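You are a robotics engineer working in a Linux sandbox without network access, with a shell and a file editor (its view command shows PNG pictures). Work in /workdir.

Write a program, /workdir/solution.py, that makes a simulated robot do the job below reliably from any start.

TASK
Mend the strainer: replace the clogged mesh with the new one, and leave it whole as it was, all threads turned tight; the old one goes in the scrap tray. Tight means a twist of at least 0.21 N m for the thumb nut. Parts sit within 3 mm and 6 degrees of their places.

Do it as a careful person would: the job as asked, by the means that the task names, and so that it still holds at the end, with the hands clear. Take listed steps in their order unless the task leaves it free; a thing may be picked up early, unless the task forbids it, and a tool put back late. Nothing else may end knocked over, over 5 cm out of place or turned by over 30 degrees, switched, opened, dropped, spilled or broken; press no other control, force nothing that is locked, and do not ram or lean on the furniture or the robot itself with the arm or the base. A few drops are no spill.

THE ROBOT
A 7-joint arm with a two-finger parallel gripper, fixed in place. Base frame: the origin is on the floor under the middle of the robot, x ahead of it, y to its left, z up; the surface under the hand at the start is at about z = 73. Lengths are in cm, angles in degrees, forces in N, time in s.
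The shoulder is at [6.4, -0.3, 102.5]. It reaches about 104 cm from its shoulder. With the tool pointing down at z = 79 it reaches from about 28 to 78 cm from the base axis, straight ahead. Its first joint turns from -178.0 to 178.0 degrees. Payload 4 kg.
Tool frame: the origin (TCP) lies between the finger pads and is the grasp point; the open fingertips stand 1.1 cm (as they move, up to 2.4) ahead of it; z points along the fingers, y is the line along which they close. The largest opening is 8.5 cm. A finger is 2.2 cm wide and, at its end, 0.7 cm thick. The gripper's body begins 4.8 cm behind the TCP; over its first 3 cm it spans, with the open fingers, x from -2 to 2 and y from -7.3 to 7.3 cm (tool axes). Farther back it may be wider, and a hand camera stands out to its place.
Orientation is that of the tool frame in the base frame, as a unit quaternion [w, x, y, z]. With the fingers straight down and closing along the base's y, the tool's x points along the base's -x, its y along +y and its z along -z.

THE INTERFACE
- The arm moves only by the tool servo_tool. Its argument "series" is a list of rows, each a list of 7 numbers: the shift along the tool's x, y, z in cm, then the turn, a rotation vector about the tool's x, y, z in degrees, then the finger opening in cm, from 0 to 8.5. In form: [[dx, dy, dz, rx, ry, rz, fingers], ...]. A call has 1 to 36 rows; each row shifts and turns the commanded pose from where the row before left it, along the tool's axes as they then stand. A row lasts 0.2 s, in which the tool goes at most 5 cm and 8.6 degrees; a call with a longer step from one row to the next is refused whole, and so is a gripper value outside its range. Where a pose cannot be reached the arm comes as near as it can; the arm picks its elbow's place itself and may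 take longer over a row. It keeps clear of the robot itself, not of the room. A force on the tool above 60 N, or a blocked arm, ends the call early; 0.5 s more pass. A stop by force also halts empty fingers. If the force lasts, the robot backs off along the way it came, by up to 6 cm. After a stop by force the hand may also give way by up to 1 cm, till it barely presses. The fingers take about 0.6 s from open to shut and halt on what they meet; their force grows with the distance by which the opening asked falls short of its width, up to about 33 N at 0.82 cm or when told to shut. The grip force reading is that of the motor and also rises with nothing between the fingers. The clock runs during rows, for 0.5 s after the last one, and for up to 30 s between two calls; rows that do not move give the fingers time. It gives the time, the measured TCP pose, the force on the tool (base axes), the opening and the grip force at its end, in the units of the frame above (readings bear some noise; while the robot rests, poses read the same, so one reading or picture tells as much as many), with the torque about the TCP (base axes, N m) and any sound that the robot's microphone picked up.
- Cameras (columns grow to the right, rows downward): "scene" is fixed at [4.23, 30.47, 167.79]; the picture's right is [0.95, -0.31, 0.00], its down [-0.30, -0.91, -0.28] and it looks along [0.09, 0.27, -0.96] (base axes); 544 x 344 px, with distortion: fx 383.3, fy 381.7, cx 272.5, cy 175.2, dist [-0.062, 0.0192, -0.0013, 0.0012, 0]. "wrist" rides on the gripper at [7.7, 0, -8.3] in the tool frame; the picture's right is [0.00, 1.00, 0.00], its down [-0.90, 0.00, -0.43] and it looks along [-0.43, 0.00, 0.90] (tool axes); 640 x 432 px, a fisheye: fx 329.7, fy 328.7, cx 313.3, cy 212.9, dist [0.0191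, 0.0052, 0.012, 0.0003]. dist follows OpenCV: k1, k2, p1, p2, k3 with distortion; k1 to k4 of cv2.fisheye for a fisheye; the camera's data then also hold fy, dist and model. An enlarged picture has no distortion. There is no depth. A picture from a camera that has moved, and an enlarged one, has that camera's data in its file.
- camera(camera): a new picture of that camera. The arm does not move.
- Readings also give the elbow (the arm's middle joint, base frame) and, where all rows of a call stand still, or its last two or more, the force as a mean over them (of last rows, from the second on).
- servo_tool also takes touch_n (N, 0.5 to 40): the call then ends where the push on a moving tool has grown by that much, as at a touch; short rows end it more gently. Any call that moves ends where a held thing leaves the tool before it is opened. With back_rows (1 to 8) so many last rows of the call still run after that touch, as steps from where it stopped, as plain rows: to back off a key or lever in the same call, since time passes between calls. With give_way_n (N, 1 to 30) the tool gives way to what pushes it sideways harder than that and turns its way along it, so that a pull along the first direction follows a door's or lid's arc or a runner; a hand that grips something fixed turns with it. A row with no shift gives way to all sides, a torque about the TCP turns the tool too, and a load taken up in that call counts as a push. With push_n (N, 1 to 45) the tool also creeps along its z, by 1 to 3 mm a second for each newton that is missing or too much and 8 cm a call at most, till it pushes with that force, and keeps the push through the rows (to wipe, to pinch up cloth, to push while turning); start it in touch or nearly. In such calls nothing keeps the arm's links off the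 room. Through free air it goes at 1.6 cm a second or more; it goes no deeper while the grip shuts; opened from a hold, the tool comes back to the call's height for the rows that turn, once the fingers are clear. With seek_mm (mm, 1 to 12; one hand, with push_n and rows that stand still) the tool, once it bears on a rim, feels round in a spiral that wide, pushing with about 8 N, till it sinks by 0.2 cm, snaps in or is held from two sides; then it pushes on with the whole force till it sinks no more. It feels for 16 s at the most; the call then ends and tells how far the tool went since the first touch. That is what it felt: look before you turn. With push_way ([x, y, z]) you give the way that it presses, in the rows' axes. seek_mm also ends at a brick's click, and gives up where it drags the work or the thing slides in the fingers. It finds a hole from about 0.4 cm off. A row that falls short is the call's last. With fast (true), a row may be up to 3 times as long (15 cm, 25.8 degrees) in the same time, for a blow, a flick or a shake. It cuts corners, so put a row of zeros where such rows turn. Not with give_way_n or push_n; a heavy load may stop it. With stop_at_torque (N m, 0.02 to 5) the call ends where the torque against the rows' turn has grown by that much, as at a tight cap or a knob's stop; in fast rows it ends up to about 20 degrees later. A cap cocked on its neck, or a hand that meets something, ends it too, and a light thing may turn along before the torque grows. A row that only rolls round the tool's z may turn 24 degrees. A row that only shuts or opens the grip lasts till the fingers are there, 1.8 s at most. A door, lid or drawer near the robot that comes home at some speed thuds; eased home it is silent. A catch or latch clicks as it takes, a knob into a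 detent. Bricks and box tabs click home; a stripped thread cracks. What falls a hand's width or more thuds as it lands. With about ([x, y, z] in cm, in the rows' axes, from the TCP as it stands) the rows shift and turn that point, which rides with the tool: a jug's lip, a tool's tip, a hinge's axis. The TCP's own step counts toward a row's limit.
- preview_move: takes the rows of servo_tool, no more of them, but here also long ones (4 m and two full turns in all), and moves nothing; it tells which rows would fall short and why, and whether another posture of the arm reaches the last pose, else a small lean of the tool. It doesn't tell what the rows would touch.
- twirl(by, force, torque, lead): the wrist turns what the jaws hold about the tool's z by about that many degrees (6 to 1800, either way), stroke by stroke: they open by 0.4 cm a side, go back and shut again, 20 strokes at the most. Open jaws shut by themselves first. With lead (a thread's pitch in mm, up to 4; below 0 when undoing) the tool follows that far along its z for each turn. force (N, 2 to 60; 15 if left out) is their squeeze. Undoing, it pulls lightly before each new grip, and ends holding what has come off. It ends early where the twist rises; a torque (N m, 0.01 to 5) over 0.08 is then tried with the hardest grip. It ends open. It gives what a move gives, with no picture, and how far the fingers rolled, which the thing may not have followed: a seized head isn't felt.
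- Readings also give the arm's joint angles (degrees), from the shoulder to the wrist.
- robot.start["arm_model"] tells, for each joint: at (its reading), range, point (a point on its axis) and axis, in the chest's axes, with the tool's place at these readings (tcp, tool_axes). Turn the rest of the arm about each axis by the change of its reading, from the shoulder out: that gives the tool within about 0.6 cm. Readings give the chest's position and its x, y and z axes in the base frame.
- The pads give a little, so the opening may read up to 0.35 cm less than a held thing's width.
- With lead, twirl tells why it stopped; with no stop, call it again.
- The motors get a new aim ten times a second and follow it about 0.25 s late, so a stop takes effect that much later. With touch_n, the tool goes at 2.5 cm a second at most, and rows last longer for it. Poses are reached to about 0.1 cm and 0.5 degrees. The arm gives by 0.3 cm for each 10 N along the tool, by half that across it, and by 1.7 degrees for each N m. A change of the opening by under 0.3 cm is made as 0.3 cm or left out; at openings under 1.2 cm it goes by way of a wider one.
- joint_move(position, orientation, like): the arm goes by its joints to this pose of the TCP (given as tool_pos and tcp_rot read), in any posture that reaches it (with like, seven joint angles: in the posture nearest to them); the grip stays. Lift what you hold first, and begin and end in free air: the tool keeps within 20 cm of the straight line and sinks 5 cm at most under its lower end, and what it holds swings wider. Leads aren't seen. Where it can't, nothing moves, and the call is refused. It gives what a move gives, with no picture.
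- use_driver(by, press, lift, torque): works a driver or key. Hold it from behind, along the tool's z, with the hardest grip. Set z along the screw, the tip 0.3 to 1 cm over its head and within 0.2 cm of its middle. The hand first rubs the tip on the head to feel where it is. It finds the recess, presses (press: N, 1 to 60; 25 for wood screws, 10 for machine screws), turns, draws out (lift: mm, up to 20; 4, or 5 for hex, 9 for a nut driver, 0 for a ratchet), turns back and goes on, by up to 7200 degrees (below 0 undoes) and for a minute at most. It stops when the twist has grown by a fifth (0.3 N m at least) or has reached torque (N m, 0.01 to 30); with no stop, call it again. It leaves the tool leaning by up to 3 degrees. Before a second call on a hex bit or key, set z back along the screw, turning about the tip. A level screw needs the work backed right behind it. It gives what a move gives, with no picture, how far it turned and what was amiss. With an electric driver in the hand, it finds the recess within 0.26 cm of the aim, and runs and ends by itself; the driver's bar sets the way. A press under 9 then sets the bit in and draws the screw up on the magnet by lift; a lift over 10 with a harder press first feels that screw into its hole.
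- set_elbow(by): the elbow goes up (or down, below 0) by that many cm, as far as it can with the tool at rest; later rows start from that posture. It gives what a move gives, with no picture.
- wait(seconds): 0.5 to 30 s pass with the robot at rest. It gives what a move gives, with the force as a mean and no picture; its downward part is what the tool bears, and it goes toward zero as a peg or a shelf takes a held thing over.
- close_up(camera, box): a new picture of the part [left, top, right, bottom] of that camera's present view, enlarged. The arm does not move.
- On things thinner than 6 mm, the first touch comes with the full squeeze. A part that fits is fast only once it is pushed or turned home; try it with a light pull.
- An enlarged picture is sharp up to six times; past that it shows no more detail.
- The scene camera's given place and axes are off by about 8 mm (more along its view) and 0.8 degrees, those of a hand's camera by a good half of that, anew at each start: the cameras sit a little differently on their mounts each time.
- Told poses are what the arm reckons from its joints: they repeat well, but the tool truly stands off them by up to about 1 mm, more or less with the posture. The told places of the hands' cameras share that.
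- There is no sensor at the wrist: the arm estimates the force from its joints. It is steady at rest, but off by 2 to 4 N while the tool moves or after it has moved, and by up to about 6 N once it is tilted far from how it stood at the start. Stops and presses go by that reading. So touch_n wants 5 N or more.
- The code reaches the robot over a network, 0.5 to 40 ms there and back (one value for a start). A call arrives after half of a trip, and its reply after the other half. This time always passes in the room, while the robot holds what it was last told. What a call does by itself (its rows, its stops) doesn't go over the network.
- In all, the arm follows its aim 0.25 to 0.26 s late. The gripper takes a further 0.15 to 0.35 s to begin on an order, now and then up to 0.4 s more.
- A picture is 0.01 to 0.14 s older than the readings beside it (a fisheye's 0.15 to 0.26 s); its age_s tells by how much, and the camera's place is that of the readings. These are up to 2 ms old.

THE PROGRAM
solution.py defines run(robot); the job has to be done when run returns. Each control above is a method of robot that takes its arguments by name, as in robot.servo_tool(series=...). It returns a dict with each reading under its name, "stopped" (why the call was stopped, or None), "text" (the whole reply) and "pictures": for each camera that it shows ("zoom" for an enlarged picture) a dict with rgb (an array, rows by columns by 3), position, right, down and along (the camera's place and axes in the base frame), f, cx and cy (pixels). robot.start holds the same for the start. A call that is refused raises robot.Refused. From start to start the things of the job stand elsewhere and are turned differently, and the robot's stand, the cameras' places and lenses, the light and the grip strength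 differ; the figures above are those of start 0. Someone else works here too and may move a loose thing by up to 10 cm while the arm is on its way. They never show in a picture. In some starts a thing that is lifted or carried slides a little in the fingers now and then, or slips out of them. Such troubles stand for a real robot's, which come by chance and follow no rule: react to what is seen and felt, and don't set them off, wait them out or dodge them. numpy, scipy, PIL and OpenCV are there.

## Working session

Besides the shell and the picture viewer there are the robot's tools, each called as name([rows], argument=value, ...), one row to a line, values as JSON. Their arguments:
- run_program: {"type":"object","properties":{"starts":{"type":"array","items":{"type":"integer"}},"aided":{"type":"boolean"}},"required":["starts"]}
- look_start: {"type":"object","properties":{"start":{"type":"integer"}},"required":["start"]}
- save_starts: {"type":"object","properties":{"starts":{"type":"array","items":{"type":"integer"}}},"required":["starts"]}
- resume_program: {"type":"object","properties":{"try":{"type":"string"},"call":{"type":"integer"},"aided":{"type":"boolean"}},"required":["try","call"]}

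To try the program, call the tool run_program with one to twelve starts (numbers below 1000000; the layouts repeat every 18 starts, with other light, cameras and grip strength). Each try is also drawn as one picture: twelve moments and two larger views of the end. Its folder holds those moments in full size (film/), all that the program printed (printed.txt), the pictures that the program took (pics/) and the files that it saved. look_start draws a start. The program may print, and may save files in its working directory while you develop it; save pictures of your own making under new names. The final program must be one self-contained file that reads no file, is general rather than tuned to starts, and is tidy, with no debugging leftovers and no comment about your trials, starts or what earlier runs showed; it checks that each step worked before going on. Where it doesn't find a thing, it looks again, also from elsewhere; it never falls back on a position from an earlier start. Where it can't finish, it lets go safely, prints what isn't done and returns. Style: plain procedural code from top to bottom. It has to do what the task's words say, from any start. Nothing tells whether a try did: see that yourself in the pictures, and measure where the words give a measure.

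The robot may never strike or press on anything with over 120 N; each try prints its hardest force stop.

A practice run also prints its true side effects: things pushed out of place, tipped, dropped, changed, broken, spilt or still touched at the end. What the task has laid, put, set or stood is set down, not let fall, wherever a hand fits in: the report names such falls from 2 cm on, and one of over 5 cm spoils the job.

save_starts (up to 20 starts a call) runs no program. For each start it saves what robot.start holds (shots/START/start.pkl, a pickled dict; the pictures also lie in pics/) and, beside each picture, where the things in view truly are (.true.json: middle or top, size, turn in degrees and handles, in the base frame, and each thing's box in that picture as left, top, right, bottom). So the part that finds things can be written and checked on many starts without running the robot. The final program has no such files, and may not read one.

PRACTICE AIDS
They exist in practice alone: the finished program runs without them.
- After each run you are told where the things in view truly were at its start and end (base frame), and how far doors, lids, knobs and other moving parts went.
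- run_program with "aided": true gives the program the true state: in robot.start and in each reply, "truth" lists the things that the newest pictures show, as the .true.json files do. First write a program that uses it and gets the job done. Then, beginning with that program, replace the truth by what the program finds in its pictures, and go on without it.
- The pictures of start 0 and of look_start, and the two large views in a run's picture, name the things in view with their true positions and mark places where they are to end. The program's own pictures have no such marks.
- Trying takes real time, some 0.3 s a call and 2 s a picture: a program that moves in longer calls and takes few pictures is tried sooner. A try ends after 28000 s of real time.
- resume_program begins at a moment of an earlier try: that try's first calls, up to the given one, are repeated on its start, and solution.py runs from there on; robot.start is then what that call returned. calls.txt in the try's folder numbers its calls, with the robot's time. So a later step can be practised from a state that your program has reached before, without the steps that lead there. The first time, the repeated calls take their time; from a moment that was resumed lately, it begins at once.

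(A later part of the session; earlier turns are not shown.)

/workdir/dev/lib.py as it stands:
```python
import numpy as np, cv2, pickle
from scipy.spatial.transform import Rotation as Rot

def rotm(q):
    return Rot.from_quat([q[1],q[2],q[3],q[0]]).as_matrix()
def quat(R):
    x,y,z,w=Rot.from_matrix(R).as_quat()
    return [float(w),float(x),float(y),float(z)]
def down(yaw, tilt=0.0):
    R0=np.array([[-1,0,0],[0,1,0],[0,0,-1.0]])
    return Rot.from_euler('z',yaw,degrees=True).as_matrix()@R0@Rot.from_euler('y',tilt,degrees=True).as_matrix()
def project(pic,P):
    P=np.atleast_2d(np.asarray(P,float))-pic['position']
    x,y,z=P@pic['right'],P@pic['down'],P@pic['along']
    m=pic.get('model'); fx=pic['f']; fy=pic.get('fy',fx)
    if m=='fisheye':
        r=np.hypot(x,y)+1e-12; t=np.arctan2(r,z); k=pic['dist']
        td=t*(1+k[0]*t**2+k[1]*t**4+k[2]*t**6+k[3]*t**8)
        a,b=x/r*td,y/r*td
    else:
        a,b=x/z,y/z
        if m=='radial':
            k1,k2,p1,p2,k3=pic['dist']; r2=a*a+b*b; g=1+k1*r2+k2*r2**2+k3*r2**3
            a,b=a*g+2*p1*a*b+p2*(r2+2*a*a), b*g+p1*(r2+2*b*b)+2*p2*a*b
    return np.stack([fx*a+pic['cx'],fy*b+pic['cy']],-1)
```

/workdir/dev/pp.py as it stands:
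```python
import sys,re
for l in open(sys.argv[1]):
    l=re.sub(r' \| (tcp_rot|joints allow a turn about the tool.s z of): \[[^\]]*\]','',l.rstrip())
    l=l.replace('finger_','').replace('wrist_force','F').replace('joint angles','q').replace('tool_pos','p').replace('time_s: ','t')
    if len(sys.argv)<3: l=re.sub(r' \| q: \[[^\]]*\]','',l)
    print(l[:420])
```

```bash
cd /workdir; cat > dev/explore_head.py <<'EOF'

S={}
def rows_to(p,R,gap,step=4.5,astep=8.0):
    p0,R0=S['p'],S['R']
    rv=Rot.from_matrix(R0.T@R).as_rotvec()
    n=int(max(1,np.ceil(np.linalg.norm(p-p0)/step),np.ceil(np.degrees(np.linalg.norm(rv))/astep)))
    rows=[];Rc=R0
    for i in range(n):
        d=Rc.T@((p-p0)/n)
        rows.append([*map(float,d),*map(float,np.degrees(rv/n)),gap])
        Rc=Rc@Rot.from_rotvec(rv/n).as_matrix()
    return rows
def show(r,tag=''):
    S['m']=np.array(r['tool_pos'],float)
    print('==',tag,' | '.join(l for l in r['text'].split('\n') if not l.startswith(('chest','elbow'))))
    return r
def note(r,tag=''):
    S['p']=np.array(r['tool_pos'],float);S['R']=rotm(r['tcp_rot'])
    return show(r,tag)
def go(robot,p,R,gap,step=4.5,**kw):
    p=np.array(p,float)
    rows=rows_to(p,R,gap,step)
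    for i in range(0,len(rows),36):
        r=show(robot.servo_tool(series=rows[i:i+36],**kw),'go %s'%np.round(p,2))
        if r['stopped']:
            d=p-S['p'];S['p']=S['p']+d*((S['m']-S['p'])@d)/(d@d);return r
    S['p'],S['R']=p,R
    return r
def jm(robot,p,R,like=None):
    kw={'like':like} if like else {}
    r=show(robot.joint_move(position=[float(x) for x in p],orientation=quat(R),**kw),'jm %s'%np.round(p,2))
    S['p'],S['R']=np.array(p,float),R
    return r
def grip(robot,gap):
    return show(robot.servo_tool(series=[[0,0,0,0,0,0,gap]]*2),'grip')
def zoom(robot,P,half=100,cam='wrist'):
    r=robot.camera(camera=cam);pic=r['pictures'][cam]
    H,W=pic['rgb'].shape[:2]
    u,v=project(pic,P)[0]
    u=min(max(u,half),W-half);v=min(max(v,half),H-half)
    z=robot.close_up(camera=cam,box=[int(u-half),int(v-half),int(u+half),int(v+half)])
    print('truth',[(t['name'],t.get('centre'),t['yaw'],t.get('tilt')) for t in r.get('truth',[]) if 'mesh' in t['name'] or 'nut' in t['name'] or 'cover' in t['name']])
    return z
def truth(robot,name):
    r=robot.camera(camera='wrist')
    t=[t for t in r['truth'] if t['name']==name]
    print('truth',name,t and (t[0]['centre'],t[0]['yaw'],t[0]['tilt']))
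EOF
cat dev/lib.py dev/explore_head.py > solution.py
cat >> solution.py <<'EOF'
def run(robot):
    note(robot.start)
    c=np.array([67.1,-7.0,86.1])
    az=np.degrees(np.arctan2(c[1],c[0]-6))
    R=down(az-90)
    pr=[46.1,-4.1];pc=[55.1,-22.0];pn=[52.1,-12.2]
    jm(robot,[*pr,92],R,[-5,20,0,90,0,70,90])
    go(robot,[*pr,75.6],R,6)
    grip(robot,0)
    go(robot,[*pr,92],R,0)
    go(robot,[*c[:2],91],R,0)
    truth(robot,'mesh retainer')
    o=np.array([0.25,0])
    go(robot,[*(c[:2]+o),89.5],R,0)
    go(robot,[*(c[:2]+o),85.0],R,0,step=0.15,touch_n=8)
    truth(robot,'mesh retainer')
    if S['p'][2]>86:
        r=show(robot.servo_tool(series=[[0,0,0,0,0,0,0]]*2,push_n=10,seek_mm=4),'seek')
        note(r)
        truth(robot,'mesh retainer')
        go(robot,[*S['p'][:2],85.0],S['R'],0,step=0.15,touch_n=8)
    grip(robot,6)
    go(robot,[*c[:2],92],R,8.5)
    truth(robot,'mesh retainer')
    jm(robot,[*pc,92],R)
    go(robot,[*pc,82.1],R,7.5)
    grip(robot,0)
    go(robot,[*pc,97.5],R,0)
    go(robot,[*c[:2],97.5],R,0)
    truth(robot,'strainer cover')
    o=np.array([0.0,0.2])
    go(robot,[*(c[:2]+o),87.5],R,0,step=0.5,touch_n=8)
    go(robot,[*(c[:2]+o),84.5],R,0,step=0.1,touch_n=8)
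    truth(robot,'strainer cover')
    if S['p'][2]>85.4:
        r=show(robot.servo_tool(series=[[0,0,0,0,0,0,0]]*2,push_n=10,seek_mm=4),'seek')
        note(r)
        truth(robot,'strainer cover')
    grip(robot,8)
    go(robot,[*c[:2],92],R,8.5)
    truth(robot,'strainer cover')
    jm(robot,[*pn,92],R)
    go(robot,[*pn,75.65],R,5.5)
    grip(robot,0)
    go(robot,[*pn,92],R,0)
    go(robot,[*c[:2],90],R,0)
    truth(robot,'thumb nut')
    go(robot,[*(c[:2]),88.0],R,0,step=0.1,touch_n=7)
    truth(robot,'thumb nut')
    for i in range(5):
        r=note(robot.twirl(by=720,force=20,lead=1.25,torque=0.3),'twirl')
        truth(robot,'thumb nut')
        if r['stopped']: break
EOF
```

```text
(no output)
```

resume_program(try="005_start10", call=112, aided=true)

```text
start 10: the program ran to its end; ended at 584 s after 43 calls; force stops 0; side effects: none; picture: runs/007_start10/film.png
truly, at the start (base frame, cm): new mesh middle [74.1, -9.7, 76.1], turned -147.0 degrees; mesh retainer middle [67.1, -7.0, 83.7], turned -90.0 degrees; strainer cover middle [67.1, -7.0, 80.7], turned -90.0 degrees; thumb nut middle [67.1, -7.0, 86.1], turned -90.0 degrees; clogged mesh middle [67.1, -7.0, 79.9], turned -90.0 degrees; scrap top [58.0, 8.3, 73.4], turned -96.0 degrees; scrap tray middle [58.0, 8.3, 74.1], turned -96.0 degrees
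truly, at the end (base frame, cm): new mesh middle [67.2, -7.0, 79.9], turned -94.0 degrees; mesh retainer middle [67.2, -7.0, 83.7], turned -90.0 degrees; strainer cover middle [67.1, -6.9, 80.7], turned -90.0 degrees; thumb nut middle [67.1, -7.0, 86.1], turned -60.0 degrees; clogged mesh middle [58.1, 8.4, 76.5], turned -85.0 degrees; scrap top [58.0, 8.3, 73.4], turned -96.0 degrees; scrap tray middle [58.0, 8.3, 74.1], turned -96.0 degrees; leaflet middle [91.6, 3.3, 86.3], turned -82.0 degrees; neck seal middle [62.6, 29.5, 73.6], turned -90.0 degrees; pump head middle [77.1, 32.7, 74.3], turned -180.0 degrees; screw collar middle [69.1, 35.5, 74.8], turned 90.0 degrees
67.1 -7.  90. ] time_s: 397.7 | tool_pos: [67.13, -6.97, 90.0] | tcp_rot: [0.0, 0.746, 0.666, -0.001] | wrist_force: [-2.8, 0.0, -2.1] | torque: [-0.1, -0.52, -0.21] | finger_gap: 3.07 | finger_force: 34.2 | joint angles: [-11.5, 49.3, -11.5, 58.4, 9.1, 73.2, 84.8] | joints allow a turn about the tool's z of: [290.0, -100.0]
truth thumb nut ([67.2, -7.0, 88.1], -52.0, 0)
== go [67.1 -7.  88. ] time_s: 400.9 | tool_pos: [67.06, -6.95, 88.77] | tcp_rot: [-0.001, 0.746, 0.666, -0.001] | wrist_force: [-4.2, 0.6, -0.9] | torque: [0.22, -0.12, -0.03] | finger_gap: 3.07 | finger_force: 34.9 | joint angles: [-11.6, 49.9, -11.5, 59.6, 9.2, 71.4, 84.7] | joints allow a turn about the tool's z of: [290.0, -110.0] | stopped in row 13: the force on the tool changed by as much as was asked; the commanded pose now lies on the row's line, as far along as the tool got
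truth thumb nut ([67.1, -7.0, 86.9], -51.0, 0)
== twirl time_s: 451.0 | tool_pos: [67.04, -7.0, 88.57] | tcp_rot: [0.0, -0.666, 0.746, -0.001] | wrist_force: [-0.7, -3.0, -1.6] | mean force: [-0.6, -3.2, -1.58] | torque: [0.49, -0.14, -0.03] | finger_gap: 4.73 | finger_force: 0.0 | joint angles: [3.8, 50.0, 23.5, 61.2, -18.6, 72.1, -78.8] | fingers rolled: 720.0 | strokes: 5
truth thumb nut ([67.1, -7.0, 86.6], -51.0, 0)
== twirl time_s: 511.1 | tool_pos: [67.04, -7.08, 88.39] | tcp_rot: [-0.004, -0.664, 0.748, -0.007] | wrist_force: [-3.1, -1.0, -0.4] | mean force: [-3.11, -1.05, -0.43] | torque: [0.07, -0.5, -0.07] | finger_gap: 4.73 | finger_force: 0.0 | joint angles: [3.4, 49.8, 21.9, 61.6, -16.6, 71.2, -80.3] | fingers rolled: 720.0 | strokes: 6
truth thumb nut ([67.1, -7.0, 86.4], -51.0, 0)
== twirl time_s: 572.0 | tool_pos: [67.06, -6.99, 88.2] | tcp_rot: [-0.012, -0.659, 0.752, -0.008] | wrist_force: [-2.1, -1.4, -0.4] | mean force: [-2.16, -1.33, -0.53] | torque: [0.22, -0.44, -0.05] | finger_gap: 4.73 | finger_force: 0.1 | joint angles: [3.8, 50.3, 21.9, 60.9, -16.0, 71.7, -81.8] | fingers rolled: 720.0 | strokes: 6
truth thumb nut ([67.1, -7.0, 86.1], -52.0, 0)
== twirl time_s: 584.1 | tool_pos: [67.06, -7.02, 88.19] | tcp_rot: [-0.009, -0.618, 0.786, -0.007] | wrist_force: [-2.2, -1.8, -1.3] | mean force: [-1.96, -1.71, -1.41] | torque: [0.38, -0.39, -0.04] | finger_gap: 4.73 | finger_force: 0.1 | joint angles: [4.2, 50.4, 23.1, 61.1, -17.3, 71.7, -87.0] | fingers rolled: 1.0 | strokes: 2 | stopped: the twist at the wrist rose to the torque asked for
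truth thumb nut ([67.1, -7.0, 86.1], -60.0, 0)
```

```bash
cd /workdir; d=$(ls -d runs/* | tail -1); python3 dev/pp.py $d/printed.txt | sed 's/the force on the tool changed by as much as was asked.*/TOUCH/' | cut -c1-400; tr '\n' ';' < $d/calls.txt | tail -c 1200
```

```text
==  t346.9 | p: [67.06, -7.07, 90.42] | F: [-1.0, -1.5, 0.4] | torque: [0.32, 0.03, -0.01] | gap: 6.03 | force: 0.2
== jm [46.1 -4.1 92. ] t349.9 | p: [46.08, -4.09, 92.03] | F: [-1.2, -0.5, -1.9] | torque: [0.14, -0.35, -0.02] | gap: 6.03 | force: 0.0
== go [46.1 -4.1 75.6] t351.2 | p: [46.04, -4.07, 75.58] | F: [-2.1, 0.0, 1.4] | torque: [0.06, -0.35, -0.12] | gap: 6.03 | force: 0.2
== grip t353.2 | p: [46.03, -4.12, 75.62] | F: [-0.6, -0.7, 0.8] | mean force: [-0.82, -0.62, 0.77] | torque: [0.13, -0.13, 0.02] | gap: 3.77 | force: 35.1
== go [46.1 -4.1 92. ] t354.5 | p: [46.06, -4.08, 92.0] | F: [-0.2, -0.1, -1.0] | torque: [-0.05, 0.03, -0.05] | gap: 3.77 | force: 34.9
== go [67.1 -7.  91. ] t356.0 | p: [67.07, -6.98, 91.0] | F: [-2.5, 0.5, -1.7] | torque: [-0.06, -0.37, -0.02] | gap: 3.77 | force: 34.6
truth mesh retainer ([67.1, -6.9, 89.1], -90.0, 0)
== go [67.35 -7.   89.5 ] t356.8 | p: [67.33, -6.96, 89.48] | F: [-2.7, -1.9, 0.4] | torque: [0.29, -0.37, -0.11] | gap: 3.77 | force: 34.6
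== go [67.35 -7.   85.  ] t359.1 | p: [67.35, -6.98, 88.85] | F: [-1.9, -0.8, 1.8] | torque: [0.11, -0.21, -0.11] | gap: 3.77 | force: 35.2 | stopped in row 9: TOUCH
truth mesh retainer ([67.4, -6.9, 87.0], -90.0, 0)
== seek t365.0 | p: [67.06, -7.06, 85.59] | F: [-0.7, 0.2, 0.2] | mean force: [-2.64, -0.34, 6.12] | torque: [-0.01, -0.08, 0.04] | gap: 3.77 | force: 34.5 | the tool went since the first touch: [-0.31, -0.07, -3.27] | stopped in row 2: it sank and bears again, or is held from two sides; the commanded pose is now the measured one
==  t365.0 | p: [67.06, -7.06, 85.59] | F: [-0.7, 0.2, 0.2] | mean force: [-2.64, -0.34, 6.12] | torque: [-0.01, -0.08, 0.04] | gap: 3.77 | force: 34.5 | the tool went since the first touch: [-0.31, -0.07, -3.27] | stopped in row 2: it sank and bears again, or is held from two sides; the commanded pose is now the measured one
truth mesh retainer ([67.1, -7.0, 83.7], -90.0, 0)
== go [67.06 -7.06 85.  ] t366.5 | p: [67.12, -7.05, 85.59] | F: [-2.4, 0.0, 0.9] | torque: [-0.03, -0.4, 0.0] | gap: 3.77 | force: 34.6 | stopped in row 4: TOUCH
== grip t367.8 | p: [67.12, -7.04, 85.59] | F: [-2.2, 0.0, 0.5] | mean force: [-2.28, -0.01, 0.67] | torque: [-0.04, -0.41, -0.01] | gap: 6.03 | force: 0.0
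== go [67.1 -7.  92. ] t369.2 | p: [67.11, -7.05, 92.03] | F: [-0.4, -0.7, -1.1] | torque: [-0.08, -0.03, -0.07] | gap: 8.53 | force: 0.0
truth mesh retainer ([67.2, -7.0, 83.7], -90.0, 0)
== jm [ 55.1 -22.   92. ] t370.9 | p: [55.04, -22.0, 92.04] | F: [-2.5, -1.1, -0.9] | torque: [0.32, -0.18, -0.12] | gap: 8.53 | force: 0.2
== go [ 55.1 -22.   82.1] t372.0 | p: [55.13, -21.97, 82.1] | F: [-3.3, -0.4, 0.4] | torque: [0.11, -0.39, 0.05] | gap: 7.51 | force: 0.1
== grip t373.8 | p: [55.09, -21.97, 82.09] | F: [-2.9, -1.8, -0.8] | mean force: [-2.81, -1.42, -0.71] | torque: [0.25, -0.3, 0.14] | gap: 5.57 | force: 34.7
== go [ 55.1 -22.   97.5] t375.1 | p: [55.13, -21.96, 97.55] | F: [-1.8, 0.1, -2.1] | torque: [0.02, -0.36, -0.01] | gap: 5.57 | force: 34.4
== go [67.1 -7.  97.5] t376.7 | p: [67.17, -6.99, 97.41] | F: [-1.9, -1.0, -2.0] | torque: [0.17, -0.34, -0.02] | gap: 5.57 | force: 34.8
truth strainer cover ([67.2, -7.0, 93.0], -90.0, 0)
== go [67.1 -6.8 87.5] t381.4 | p: [67.09, -6.82, 87.36] | F: [-2.5, -1.2, 0.5] | torque: [0.27, -0.39, -0.09] | gap: 5.57 | force: 34.8
== go [67.1 -6.8 84.5] t387.6 | p: [67.09, -6.88, 85.08] | F: [-2.8, -1.4, 2.2] | torque: [0.01, -0.47, -0.01] | gap: 5.57 | force: 34.4 | stopped in row 28: TOUCH
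truth strainer cover ([67.1, -6.9, 80.7], -90.0, 0)
== grip t389.1 | p: [67.12, -6.8, 85.08] | F: [-1.4, -0.9, 2.3] | mean force: [-1.92, -0.94, 2.41] | torque: [0.18, -0.34, 0.01] | gap: 8.0 | force: 0.1
== go [67.1 -7.  92. ] t390.1 | p: [67.08, -7.0, 92.01] | F: [-2.9, -1.1, -1.6] | torque: [0.07, -0.36, -0.05] | gap: 8.47 | force: 0.1
truth strainer cover ([67.1, -6.9, 80.7], -90.0, 0)
== jm [ 52.1 -12.2  92. ] t392.3 | p: [52.02, -12.19, 92.08] | F: [-1.7, -0.8, -0.5] | torque: [0.19, -0.33, -0.16] | gap: 8.47 | force: 0.0
== go [ 52.1  -12.2   75.65] t393.6 | p: [52.16, -12.15, 75.6] | F: [-1.2, -1.0, -2.3] | torque: [0.18, -0.23, -0.23] | gap: 5.48 | force: 0.1
== grip t394.9 | p: [52.06, -12.18, 75.66] | F: [-0.2, -2.4, 0.2] | mean force: [-0.59, -2.03, -0.13] | torque: [0.46, -0.14, -0.33] | gap: 3.07 | force: 34.9
== go [ 52.1 -12.2  92. ] t396.4 | p: [52.1, -12.19, 92.06] | F: [-2.5, 0.6, -0.4] | torque: [-0.25, -0.48, -0.07] | gap: 3.07 | force: 35.4
== go [67.1 -7.  90. ] t397.7 | p: [67.13, -6.97, 90.0] | F: [-2.8, 0.0, -2.1] | torque: [-0.1, -0.52, -0.21] | gap: 3.07 | force: 34.2
truth thumb nut ([67.2, -7.0, 88.1], -52.0, 0)
== go [67.1 -7.  88. ] t400.9 | p: [67.06, -6.95, 88.77] | F: [-4.2, 0.6, -0.9] | torque: [0.22, -0.12, -0.03] | gap: 3.07 | force: 34.9 | stopped in row 13: TOUCH
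truth thumb nut ([67.1, -7.0, 86.9], -51.0, 0)
== twirl t451.0 | p: [67.04, -7.0, 88.57] | F: [-0.7, -3.0, -1.6] | mean force: [-0.6, -3.2, -1.58] | torque: [0.49, -0.14, -0.03] | gap: 4.73 | force: 0.0 | fingers rolled: 720.0 | strokes: 5
truth thumb nut ([67.1, -7.0, 86.6], -51.0, 0)
== twirl t511.1 | p: [67.04, -7.08, 88.39] | F: [-3.1, -1.0, -0.4] | mean force: [-3.11, -1.05, -0.43] | torque: [0.07, -0.5, -0.07] | gap: 4.73 | force: 0.0 | fingers rolled: 720.0 | strokes: 6
truth thumb nut ([67.1, -7.0, 86.4], -51.0, 0)
== twirl t572.0 | p: [67.06, -6.99, 88.2] | F: [-2.1, -1.4, -0.4] | mean force: [-2.16, -1.33, -0.53] | torque: [0.22, -0.44, -0.05] | gap: 4.73 | force: 0.1 | fingers rolled: 720.0 | strokes: 6
truth thumb nut ([67.1, -7.0, 86.1], -52.0, 0)
== twirl t584.1 | p: [67.06, -7.02, 88.19] | F: [-2.2, -1.8, -1.3] | mean force: [-1.96, -1.71, -1.41] | torque: [0.38, -0.39, -0.04] | gap: 4.73 | force: 0.1 | fingers rolled: 1.0 | strokes: 2 | stopped: the twist at the wrist rose to the torque asked for
truth thumb nut ([67.1, -7.0, 86.1], -60.0, 0)
p;100 329.4 s camera;101 329.4 s close_up;102 331.5 s servo_tool;103 333.6 s servo_tool;104 335.6 s servo_tool;105 335.6 s camera;106 335.6 s close_up;107 340.1 s servo_tool;108 344.1 s servo_tool;109 344.1 s camera;110 344.1 s close_up;111 345.9 s servo_tool;112 346.9 s servo_tool;113 349.9 s joint_move;114 351.2 s servo_tool;115 353.2 s servo_tool;116 354.5 s servo_tool;117 356.0 s servo_tool;118 356.1 s camera;119 356.8 s servo_tool;120 359.1 s servo_tool;121 359.2 s camera;122 365.0 s servo_tool;123 365.0 s camera;124 366.5 s servo_tool;125 367.8 s servo_tool;126 369.2 s servo_tool;127 369.2 s camera;128 370.9 s joint_move;129 372.0 s servo_tool;130 373.8 s servo_tool;131 375.1 s servo_tool;132 376.7 s servo_tool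;133 376.7 s camera;134 381.4 s servo_tool;135 387.6 s servo_tool;136 387.6 s camera;137 389.1 s servo_tool;138 390.1 s servo_tool;139 390.1 s camera;140 392.3 s joint_move;141 393.6 s servo_tool;142 394.9 s servo_tool;143 396.4 s servo_tool;144 397.7 s servo_tool;145 397.7 s camera;146 400.9 s servo_tool;147 400.9 s camera;148 451.0 s twirl;149 451.0 s camera;150 511.1 s twirl;151 511.1 s camera;152 572.0 s twirl;153 572.0 s camera;154 584.1 s twirl;155 584.1 s camera;
```

```bash
cd /workdir; cat dev/lib.py dev/explore_head.py > solution.py
cat >> solution.py <<'EOF'
def yaw(r):
    R=rotm(r['tcp_rot']);return np.degrees(np.arctan2(-R[1,0],-R[0,0]))
def rep(robot,r,tag):
    t=[t for t in robot.camera(camera='wrist')['truth'] if t['name']=='thumb nut'][0]
    print(tag,'yaw %.1f'%yaw(r),'tz',r['torque'][2],'F',r['wrist_force'],'nut',t['yaw'],t['centre'][2],r['stopped'],r.get('sound'),[l for l in r['text'].split('\n') if 'sound' in l or 'hear' in l])
def run(robot):
    note(robot.start)
    c=np.array([67.1,-7.0,86.1])
    az=np.degrees(np.arctan2(c[1],c[0]-6))
    R=down(az-90)
    go(robot,S['p']+[0,0,3],S['R'],5)
    jm(robot,[*c[:2],92],R,[-5,40,0,60,0,70,90])
    go(robot,[*c[:2],87.95],R,5)
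    r=grip(robot,0)
    rep(robot,r,'grip')
    for i in range(5):
        rep(robot,robot.servo_tool(series=[[0,0,0,0,0,-4,0]]),'-4')
    for i in range(36):
        rep(robot,robot.servo_tool(series=[[0,0,0,0,0,4,0]]),'+4')
    for i in range(16):
        rep(robot,robot.servo_tool(series=[[0,0,0,0,0,-4,0]]),'-4')
EOF
```

```text
(no output)
```

resume_program(try="007_start10", call=152, aided=true)

```text
start 10: the program ran to its end; ended at 629 s after 119 calls; force stops 0; side effects: os nut is still touched; picture: runs/008_start10/film.png
truly, at the start (base frame, cm): new mesh middle [74.1, -9.7, 76.1], turned -147.0 degrees; mesh retainer middle [67.1, -7.0, 83.7], turned -90.0 degrees; strainer cover middle [67.1, -7.0, 80.7], turned -90.0 degrees; thumb nut middle [67.1, -7.0, 86.1], turned -90.0 degrees; clogged mesh middle [67.1, -7.0, 79.9], turned -90.0 degrees; scrap top [58.0, 8.3, 73.4], turned -96.0 degrees; scrap tray middle [58.0, 8.3, 74.1], turned -96.0 degrees
truly, at the end (base frame, cm): new mesh middle [67.2, -7.0, 79.9], turned -94.0 degrees; mesh retainer middle [67.2, -7.0, 83.7], turned -90.0 degrees; strainer cover middle [67.1, -6.9, 80.7], turned -90.0 degrees; thumb nut middle [67.1, -7.0, 86.2], turned -24.0 degrees; clogged mesh middle [58.1, 8.4, 76.5], turned -85.0 degrees; scrap top [58.0, 8.3, 73.4], turned -96.0 degrees; scrap tray middle [58.0, 8.3, 74.1], turned -96.0 degrees; leaflet middle [91.6, 3.3, 86.3], turned -82.0 degrees; neck seal middle [62.6, 29.5, 73.6], turned -90.0 degrees; pump head middle [77.1, 32.7, 74.3], turned -180.0 degrees; screw collar middle [69.1, 35.5, 74.8], turned 90.0 degrees
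 -64.0 86.1 None None []
+4 yaw -147.8 tz 0.48 F [-3.1, -1.2, 0.9] nut -64.0 86.1 None None []
+4 yaw -151.8 tz 0.21 F [-1.4, -1.4, 0.0] nut -64.0 86.1 None None []
+4 yaw -156.3 tz 0.05 F [-2.1, -2.5, -1.7] nut -65.0 86.1 None None []
+4 yaw -160.2 tz 0.15 F [-1.4, -2.1, -1.3] nut -65.0 86.1 None None []
+4 yaw -164.3 tz 0.08 F [1.1, -2.8, -2.9] nut -65.0 86.1 None None []
+4 yaw -168.2 tz 0.24 F [-1.0, -4.5, -3.2] nut -65.0 86.1 None None []
+4 yaw -171.7 tz 0.65 F [-0.9, -4.1, -3.2] nut -65.0 86.1 None None []
+4 yaw -175.2 tz 0.49 F [-0.6, -3.0, -4.5] nut -65.0 86.1 None None []
+4 yaw -179.5 tz 0.43 F [-0.8, -2.0, -4.2] nut -65.0 86.1 None None []
+4 yaw 176.1 tz 0.37 F [-1.9, -3.8, -1.5] nut -65.0 86.1 None None []
+4 yaw 172.1 tz 0.23 F [-0.7, -4.8, -4.1] nut -65.0 86.1 None None []
+4 yaw 167.7 tz 0.21 F [-3.9, -3.8, -2.5] nut -65.0 86.1 None None []
+4 yaw 163.7 tz -0.13 F [-0.7, -3.5, -3.3] nut -65.0 86.1 None None []
+4 yaw 160.3 tz 0.37 F [-1.2, -4.2, -3.5] nut -65.0 86.1 None None []
+4 yaw 156.7 tz 0.63 F [-1.6, -4.4, -5.2] nut -65.0 86.1 None None []
+4 yaw 152.5 tz 0.51 F [-1.4, -6.6, -3.3] nut -65.0 86.1 None None []
+4 yaw 148.3 tz 0.37 F [-2.4, -4.5, -2.8] nut -65.0 86.1 None None []
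+4 yaw 144.0 tz 0.22 F [-1.6, -6.8, -4.6] nut -66.0 86.1 None None []
+4 yaw 139.9 tz 0.16 F [-2.5, -3.9, -3.9] nut -66.0 86.1 None None []
-4 yaw 142.6 tz -0.3 F [-3.8, -5.1, -4.5] nut -65.0 86.1 None None []
-4 yaw 146.6 tz -0.29 F [-5.3, -2.4, -2.9] nut -65.0 86.1 None None []
-4 yaw 150.8 tz -0.16 F [-5.4, -2.1, -2.0] nut -65.0 86.1 None None []
-4 yaw 155.2 tz -0.03 F [-6.0, -2.6, -0.8] nut -65.0 86.1 None None []
-4 yaw 158.7 tz -0.37 F [-3.3, -2.1, -0.4] nut -65.0 86.1 None None []
-4 yaw 162.3 tz -0.45 F [-5.1, -2.6, -1.3] nut -65.0 86.1 None None []
-4 yaw 166.4 tz -0.56 F [-5.9, 0.3, -1.4] nut -62.0 86.1 None None []
-4 yaw 170.8 tz -0.36 F [-6.9, -2.3, -0.9] nut -57.0 86.1 None None []
-4 yaw 175.2 tz -0.1 F [-5.8, -1.8, -1.6] nut -53.0 86.1 None None []
-4 yaw 179.4 tz 0.15 F [-5.4, -1.1, -1.2] nut -49.0 86.2 None None []
-4 yaw -176.6 tz -0.03 F [-6.1, -2.4, -2.1] nut -45.0 86.2 None None []
-4 yaw -172.5 tz -0.14 F [-4.6, -3.1, -2.8] nut -41.0 86.2 None None []
-4 yaw -168.9 tz -0.29 F [-3.8, -1.9, -2.4] nut -37.0 86.2 None None []
-4 yaw -164.6 tz -0.06 F [-4.9, -3.6, -2.5] nut -32.0 86.2 None None []
-4 yaw -160.8 tz -0.04 F [-4.4, -3.7, -3.2] nut -29.0 86.2 None None []
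-4 yaw -156.7 tz -0.16 F [-4.1, -2.6, -2.9] nut -24.0 86.2 None None []
```

```bash
cd /workdir; d=$(ls -d runs/* | tail -1); python3 dev/pp.py $d/printed.txt | cut -c1-200
```

```text
==  t572.0 | p: [67.07, -7.0, 88.16] | F: [-2.1, -1.4, -0.4] | mean force: [-2.16, -1.33, -0.53] | torque: [0.22, -0.44, -0.05] | gap: 4.73 | force: 0.0 | fingers rolled: 720.0 | strokes: 6
== go [67.07 -7.   91.16] t573.2 | p: [67.13, -6.99, 91.17] | F: [-0.7, -0.6, 1.0] | torque: [0.13, -0.13, 0.08] | gap: 5.05 | force: 0.0
== jm [67.1 -7.  92. ] t582.6 | p: [67.05, -6.98, 92.08] | F: [-1.6, -1.0, -1.4] | torque: [0.24, -0.16, -0.09] | gap: 5.05 | force: 0.2
== go [67.1  -7.   87.95] t583.5 | p: [67.08, -7.08, 87.93] | F: [-1.2, -3.1, -1.8] | torque: [0.41, -0.1, 0.13] | gap: 5.05 | force: 0.1
== grip t585.3 | p: [67.06, -7.06, 87.94] | F: [-1.0, -1.7, -0.4] | mean force: [-1.59, -2.06, -0.26] | torque: [0.3, 0.4, 0.07] | gap: 3.07 | force: 34.7
grip yaw -96.6 tz 0.07 F [-1.0, -1.7, -0.4] nut -52.0 86.1 None None []
-4 yaw -92.9 tz -0.13 F [-4.3, -4.3, 1.0] nut -48.0 86.2 None None []
-4 yaw -88.9 tz -0.1 F [-3.7, -2.7, -0.9] nut -44.0 86.2 None None []
-4 yaw -84.8 tz -0.05 F [-3.6, -3.9, -0.3] nut -40.0 86.2 None None []
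-4 yaw -80.9 tz -0.09 F [-4.9, -3.1, 0.8] nut -36.0 86.2 None None []
-4 yaw -76.7 tz -0.1 F [-3.2, -3.6, 0.8] nut -32.0 86.2 None None []
+4 yaw -80.6 tz 0.02 F [-4.3, -2.1, 1.0] nut -36.0 86.2 None None []
+4 yaw -84.2 tz 0.02 F [-3.2, -3.2, -0.9] nut -40.0 86.2 None None []
+4 yaw -88.4 tz 0.02 F [-5.0, -4.8, -1.3] nut -44.0 86.2 None None []
+4 yaw -92.4 tz 0.06 F [-3.6, -3.7, 0.8] nut -48.0 86.2 None None []
+4 yaw -96.3 tz 0.16 F [-5.9, -3.3, 0.8] nut -52.0 86.1 None None []
+4 yaw -99.7 tz 0.19 F [-1.7, -2.9, 1.0] nut -55.0 86.1 None None []
+4 yaw -103.5 tz 0.38 F [-5.9, -3.1, 0.1] nut -58.0 86.1 None None []
+4 yaw -107.4 tz 0.49 F [-2.8, -2.5, 1.3] nut -61.0 86.1 None None []
+4 yaw -111.5 tz 0.59 F [-1.4, -1.1, -2.4] nut -63.0 86.1 None None []
+4 yaw -115.4 tz 0.41 F [-1.5, -1.4, -3.3] nut -64.0 86.1 None None []
+4 yaw -119.8 tz 0.41 F [-0.5, -2.6, -4.7] nut -64.0 86.1 None None []
+4 yaw -124.1 tz 0.32 F [-2.6, -1.0, -5.1] nut -64.0 86.1 None None []
+4 yaw -128.2 tz 0.2 F [-1.7, -2.9, -4.0] nut -64.0 86.1 None None []
+4 yaw -132.0 tz 0.3 F [0.7, -1.1, -4.6] nut -64.0 86.1 None None []
+4 yaw -136.3 tz 0.14 F [-2.0, -0.9, -5.0] nut -64.0 86.1 None None []
+4 yaw -139.8 tz 0.39 F [-1.5, -0.3, -4.7] nut -64.0 86.1 None None []
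+4 yaw -143.5 tz 0.55 F [-3.0, -1.2, -3.0] nut -64.0 86.1 None None []
+4 yaw -147.8 tz 0.48 F [-3.1, -1.2, 0.9] nut -64.0 86.1 None None []
+4 yaw -151.8 tz 0.21 F [-1.4, -1.4, 0.0] nut -64.0 86.1 None None []
+4 yaw -156.3 tz 0.05 F [-2.1, -2.5, -1.7] nut -65.0 86.1 None None []
+4 yaw -160.2 tz 0.15 F [-1.4, -2.1, -1.3] nut -65.0 86.1 None None []
+4 yaw -164.3 tz 0.08 F [1.1, -2.8, -2.9] nut -65.0 86.1 None None []
+4 yaw -168.2 tz 0.24 F [-1.0, -4.5, -3.2] nut -65.0 86.1 None None []
+4 yaw -171.7 tz 0.65 F [-0.9, -4.1, -3.2] nut -65.0 86.1 None None []
+4 yaw -175.2 tz 0.49 F [-0.6, -3.0, -4.5] nut -65.0 86.1 None None []
+4 yaw -179.5 tz 0.43 F [-0.8, -2.0, -4.2] nut -65.0 86.1 None None []
+4 yaw 176.1 tz 0.37 F [-1.9, -3.8, -1.5] nut -65.0 86.1 None None []
+4 yaw 172.1 tz 0.23 F [-0.7, -4.8, -4.1] nut -65.0 86.1 None None []
+4 yaw 167.7 tz 0.21 F [-3.9, -3.8, -2.5] nut -65.0 86.1 None None []
+4 yaw 163.7 tz -0.13 F [-0.7, -3.5, -3.3] nut -65.0 86.1 None None []
+4 yaw 160.3 tz 0.37 F [-1.2, -4.2, -3.5] nut -65.0 86.1 None None []
+4 yaw 156.7 tz 0.63 F [-1.6, -4.4, -5.2] nut -65.0 86.1 None None []
+4 yaw 152.5 tz 0.51 F [-1.4, -6.6, -3.3] nut -65.0 86.1 None None []
+4 yaw 148.3 tz 0.37 F [-2.4, -4.5, -2.8] nut -65.0 86.1 None None []
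+4 yaw 144.0 tz 0.22 F [-1.6, -6.8, -4.6] nut -66.0 86.1 None None []
+4 yaw 139.9 tz 0.16 F [-2.5, -3.9, -3.9] nut -66.0 86.1 None None []
-4 yaw 142.6 tz -0.3 F [-3.8, -5.1, -4.5] nut -65.0 86.1 None None []
-4 yaw 146.6 tz -0.29 F [-5.3, -2.4, -2.9] nut -65.0 86.1 None None []
-4 yaw 150.8 tz -0.16 F [-5.4, -2.1, -2.0] nut -65.0 86.1 None None []
-4 yaw 155.2 tz -0.03 F [-6.0, -2.6, -0.8] nut -65.0 86.1 None None []
-4 yaw 158.7 tz -0.37 F [-3.3, -2.1, -0.4] nut -65.0 86.1 None None []
-4 yaw 162.3 tz -0.45 F [-5.1, -2.6, -1.3] nut -65.0 86.1 None None []
-4 yaw 166.4 tz -0.56 F [-5.9, 0.3, -1.4] nut -62.0 86.1 None None []
-4 yaw 170.8 tz -0.36 F [-6.9, -2.3, -0.9] nut -57.0 86.1 None None []
-4 yaw 175.2 tz -0.1 F [-5.8, -1.8, -1.6] nut -53.0 86.1 None None []
-4 yaw 179.4 tz 0.15 F [-5.4, -1.1, -1.2] nut -49.0 86.2 None None []
-4 yaw -176.6 tz -0.03 F [-6.1, -2.4, -2.1] nut -45.0 86.2 None None []
-4 yaw -172.5 tz -0.14 F [-4.6, -3.1, -2.8] nut -41.0 86.2 None None []
-4 yaw -168.9 tz -0.29 F [-3.8, -1.9, -2.4] nut -37.0 86.2 None None []
-4 yaw -164.6 tz -0.06 F [-4.9, -3.6, -2.5] nut -32.0 86.2 None None []
-4 yaw -160.8 tz -0.04 F [-4.4, -3.7, -3.2] nut -29.0 86.2 None None []
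-4 yaw -156.7 tz -0.16 F [-4.1, -2.6, -2.9] nut -24.0 86.2 None None []
```

```bash
cd /workdir; cat > dev/aided.py <<'EOF'

S={}
LOG=open('log.txt','w')
SHOTS=[]
def log(*a):
    print(*a,file=LOG);LOG.flush()
def parts(r):
    return {t['name']:t for t in r.get('truth',[])}
def brief(r):
    T=parts(r)
    return ' '.join('%s%s/%s/%s'%(k,T[n].get('centre',T[n].get('top')),T[n]['yaw'],T[n].get('tilt')) for k,n in (('N','thumb nut'),('C','strainer cover'),('R','mesh retainer'),('O','clogged mesh'),('M','new mesh'),('T','scrap')) if n in T).replace(', ',',')
def show(r,tag=''):
    S['m']=np.array(r['tool_pos'],float);S['r']=r
    extra={k:v for k,v in r.items() if k not in('stopped','text','pictures','truth','time_s','tool_pos','tcp_rot','wrist_force','torque','finger_gap','finger_force','joint angles','elbow','chest position','chest axes','mean force','arm_model') and not k.startswith('joints allow')}
    log('==',tag,'t',r['time_s'],r['tool_pos'],'F',r['wrist_force'],'gap',r['finger_gap'],r['finger_force'],'q7',r['joint angles'][6],r['stopped'] or '',extra or '')
    log('      ',brief(r))
    return r
def azim(p): return np.degrees(np.arctan2(p[1],p[0]-6))
def sync(r,tag=''):
    S['p']=np.array(r['tool_pos'],float);S['R']=R=rotm(r['tcp_rot'])
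    y=np.degrees(np.arctan2(-R[1,0],-R[0,0]));ref=azim(S['p'])+180+r['joint angles'][6]
    S['yaw']=ref+(y-ref+180)%360-180
    return show(r,tag)
def go(robot,p,roll=None,gap=None,step=4.0,still=0,**kw):
    p=np.array(p,float)
    if gap is not None:S['gap']=gap
    yaw=S['yaw'] if roll is None else azim(p)+180+roll
    n=int(max(1,np.ceil(np.linalg.norm(p-S['p'])/step),np.ceil(abs(yaw-S['yaw'])/7.5)))
    rows=[];pc,Rc=S['p'],S['R']
    for i in range(1,n+1):
        pn=S['p']+(p-S['p'])*i/n;Rn=down(S['yaw']+(yaw-S['yaw'])*i/n)
        rows.append([*map(float,Rc.T@(pn-pc)),*map(float,Rot.from_matrix(Rc.T@Rn).as_rotvec(degrees=True)),S['gap']]);pc,Rc=pn,Rn
    rows+=[[0,0,0,0,0,0,S['gap']]]*still
    for i in range(0,len(rows),36):
        r=show(robot.servo_tool(series=rows[i:i+36],**kw),'go %s'%np.round(p,2))
        if r['stopped']:
            if 'as much as was asked' in r['stopped'] and yaw==S['yaw']:
                d=p-S['p'];S['p']=S['p']+d*((S['m']-S['p'])@d)/(d@d);S['R']=Rc
            else: sync(r,'sync')
            return r
    S['p'],S['R'],S['yaw']=p,Rc,yaw
    return r
def jm(robot,p,roll):
    yaw=azim(p)+180+roll
    r=show(robot.joint_move(position=[float(x) for x in p],orientation=quat(down(yaw)),like=[float(azim(p)),40,0,65,0,75,roll]),'jm %s'%np.round(p,2))
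    S['p'],S['R'],S['yaw']=np.array(p,float),down(yaw),yaw
    return r
def grip(robot,gap):
    S['gap']=gap
    return show(robot.servo_tool(series=[[0,0,0,0,0,0,gap]]*2),'grip')
def shot(robot,tag,cam='wrist'):
    r=robot.camera(camera=cam)
    SHOTS.append(dict(tag=tag,pic=r['pictures'][cam],truth=r['truth'],p=S['m'],rot=S['r']['tcp_rot'],gap=S['r']['finger_gap']))
    log('   shot',tag,brief(r))
    S.setdefault('T',{}).update(parts(r))
    return r
def zoom(robot,tag,P,half=100):
    R=rotm(S['r']['tcp_rot']);pic=dict(S['lens']);M=S['mount']
    pic['position']=S['m']+R@M[0];pic['right'],pic['down'],pic['along']=R@M[1],R@M[2],R@M[3]
    u,v=project(pic,P)[0]
    u=min(max(u,half),640-half);v=min(max(v,half),432-half)
    r=robot.close_up(camera='wrist',box=[int(u-half),int(v-half),int(u+half),int(v+half)])
    SHOTS.append(dict(tag=tag,pic=r['pictures']['zoom'],truth=r['truth'],p=S['m'],rot=S['r']['tcp_rot'],gap=S['r']['finger_gap']))
    log('   zoom',tag,brief(r))
    S['T'].update(parts(r))
def xy(name):
    t=S['T'][name];return np.array(t.get('centre',t.get('top'))[:2])
class Stop(Exception):pass
def held(robot,name):
    r=S['r']
    if r['finger_gap']<S['gap']+0.15 or (r['stopped'] and 'as much' not in r['stopped']):
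        robot.wait(seconds=2)
        shot(robot,'lost','scene');shot(robot,'lost');raise Stop('lost '+name+str(r['stopped']))
def best_roll(p):
    obs=[(S['c'],86.3,0.5)]+[(xy(n),82.5,2.8) for n in('strainer cover','clogged mesh','new mesh') if n in S['T']]
    best=None
    for roll in range(-150,151,10):
        R=down(azim(p)+180+roll);cl=6
        for q,top,rad in obs:
            if np.linalg.norm(q-p[:2])<2:continue
            x,y,_=R.T@[*(q-p[:2]),0]
            for x0,x1,y1 in((-2,2,7),(0,10,2.5)):
                cl=min(cl,np.hypot(max(x0-x,x-x1,0),max(abs(y)-y1,0))-rad)
        s=cl-0.004*abs(roll-90)
        if best is None or s>best[0]:best=(s,roll)
    return best[1]
def pick(robot,name,ztop,below,opening,squeeze,zup):
    for k in range(3):
        p=xy(name);roll=best_roll(np.array([*p,0]))
        go(robot,[*S['p'][:2],max(S['p'][2],92)],gap=8.5)
        go(robot,[*p,92],roll,still=2)
        shot(robot,'far '+name)
        if np.linalg.norm(xy(name)-p)>1: continue
        p=xy(name)
        go(robot,[*p,ztop+4],gap=opening,still=2)
        zoom(robot,'near '+name,[*p,ztop])
        if np.linalg.norm(xy(name)-p)>1: continue
        p=xy(name)
        go(robot,[*p,ztop+below],step=0.5,touch_n=8)
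        r=grip(robot,squeeze)
        if r['finger_gap']>squeeze+0.15:break
        shot(robot,'miss '+name)
    lift(robot,name,zup,below)
def lift(robot,name,zup,below):
    zoom(robot,'grip '+name,S['m']-[0,0,below],130)
    go(robot,[*S['p'][:2],zup],step=1.0,still=2);held(robot,name)
    zoom(robot,'held '+name,S['m']-[0,0,below],130)
def put(robot,name,p,z,opening,below):
    go(robot,[*p,S['p'][2]],best_roll(np.array([*p,0])),step=2.5,still=2);held(robot,name)
    shot(robot,'over '+name)
    if name=='clogged mesh':
        p=xy('scrap');go(robot,[*p,S['p'][2]],step=2.5);held(robot,name)
    go(robot,[*p,z+1.5],step=2.5);held(robot,name)
    zoom(robot,'down '+name,S['m']-[0,0,below],130)
    go(robot,[*p,z-0.6],step=0.12,touch_n=6);held(robot,name)
    grip(robot,opening)
    go(robot,[*p,92],still=2)
    shot(robot,'put '+name)
def insert(robot,name,z0,z1,opening,below):
    c=S['c']
    go(robot,[*c,S['p'][2]],90,step=2.5,still=2);held(robot,name)
    zoom(robot,'ins '+name,S['m']-[0,0,below],130)
    c=S['m'][:2]+c-xy(name)
    go(robot,[*c,z0],step=0.4,touch_n=8);held(robot,name)
    go(robot,[*c,z1-0.5],step=0.12,touch_n=8);held(robot,name)
    if S['p'][2]>z1+0.3 and name!='thumb nut':
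        sync(robot.servo_tool(series=[[0,0,0,0,0,0,S['gap']]]*2,push_n=10,seek_mm=4),'seek')
    if name=='thumb nut':return
    grip(robot,opening)
    go(robot,[*S['c'],92],still=2)
    zoom(robot,'in '+name,[*S['c'],83])
def job(robot):
    r=robot.start;sync(r);S['gap']=8.5;S['T']=parts(r)
    w=r['pictures']['wrist'];R=S['R']
    S['lens']={k:v for k,v in w.items() if k!='rgb'}
    S['mount']=[R.T@(w['position']-S['m']),R.T@w['right'],R.T@w['down'],R.T@w['along']]
    c=S['c']=xy('thumb nut');e=c-[6,0];e/=np.linalg.norm(e)
    go(robot,[*S['p'][:2],112])
    jm(robot,[*(c-e*10),108],0)
    robot.wait(seconds=0.5)
    shot(robot,'overview');shot(robot,'overview','scene')
    for roll,z,off in((0,100,3),(-120,98,0),(-120,90,0),(0,90,0),(120,90,0),(120,98,0)):
        go(robot,[*(c-e*off),z],roll,still=2)
        if z>97: shot(robot,'high')
        zoom(robot,'cal',[*c,85.3],60 if z>95 else 100)
    go(robot,[*c,88.6],90,gap=4.4)
    go(robot,[*c,87.0],step=0.08,touch_n=6)
    go(robot,[*c,S['p'][2]+0.35])
    for i in range(8):
        r=sync(robot.twirl(by=-1800,force=25,lead=-1.25),'twirl')
        if r['stopped'] and 'come off' in r['stopped']:break
        go(robot,[*c,S['p'][2]],gap=4.7)
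    S['gap']=0
    lift(robot,'thumb nut',95,1)
    jm(robot,[*c,95],90);held(robot,'nut')
    shot(robot,'plan','scene')
    spots=[]
    for k in range(3):
        best=None
        for a in np.arange(10,24,1.0):
            for b in np.arange(-22,22,1.0):
                p=c-e*a+np.array([-e[1],e[0]])*b
                cl=min([np.linalg.norm(p-xy('new mesh'))-2,np.linalg.norm(p-xy('scrap'))-8,np.linalg.norm(p-c)-4]+[np.linalg.norm(p-q)-2 for q in spots])
                s=min(cl,9)-0.03*np.linalg.norm(p-c)
                if best is None or s>best[0]:best=(s,p)
        spots.append(best[1])
    put(robot,'thumb nut',spots[0],75.65,5.5,1)
    pick(robot,'strainer cover',85.3,-0.3,7.8,0,97.5)
    put(robot,'strainer cover',spots[1],82.1,7.8,-0.3)
    S['T'].setdefault('mesh retainer',S['T']['thumb nut']|{'centre':[*c,83.7]})
    pick(robot,'mesh retainer',84.4,1.2,6,0,91.5)
    put(robot,'mesh retainer',spots[2],75.6,6,1.2)
    pick(robot,'clogged mesh',83,0,6,3.2,94)
    put(robot,'clogged mesh',xy('scrap'),79.6,6,0)
    pick(robot,'new mesh',79.2,0,6,3.2,94)
    insert(robot,'new mesh',84.8,83,6,0)
    pick(robot,'mesh retainer',74.4,1.2,6,0,91.5)
    insert(robot,'mesh retainer',89.6,85.6,6,1.2)
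    pick(robot,'strainer cover',82.4,-0.3,7.8,0,97.5)
    insert(robot,'strainer cover',87.5,85,7.8,-0.3)
    pick(robot,'thumb nut',74.6,1.05,5.5,0,91.5)
    insert(robot,'thumb nut',89.6,88.6,5,1.05)
    for i in range(6):
        r=sync(robot.twirl(by=1800,force=20,lead=1.25,torque=0.35),'twirl')
        if r['stopped']:break
        go(robot,[*c,S['p'][2]],gap=4.7)
    go(robot,[*c,92],gap=5,still=2)
    zoom(robot,'end',[*c,85.3])
def run(robot):
    try: job(robot)
    except Stop as e: print(e)
    finally:
        pickle.dump(SHOTS,open('shots.pkl','wb'))
EOF
cat dev/lib.py dev/aided.py > solution.py
```

```text
(no output)
```

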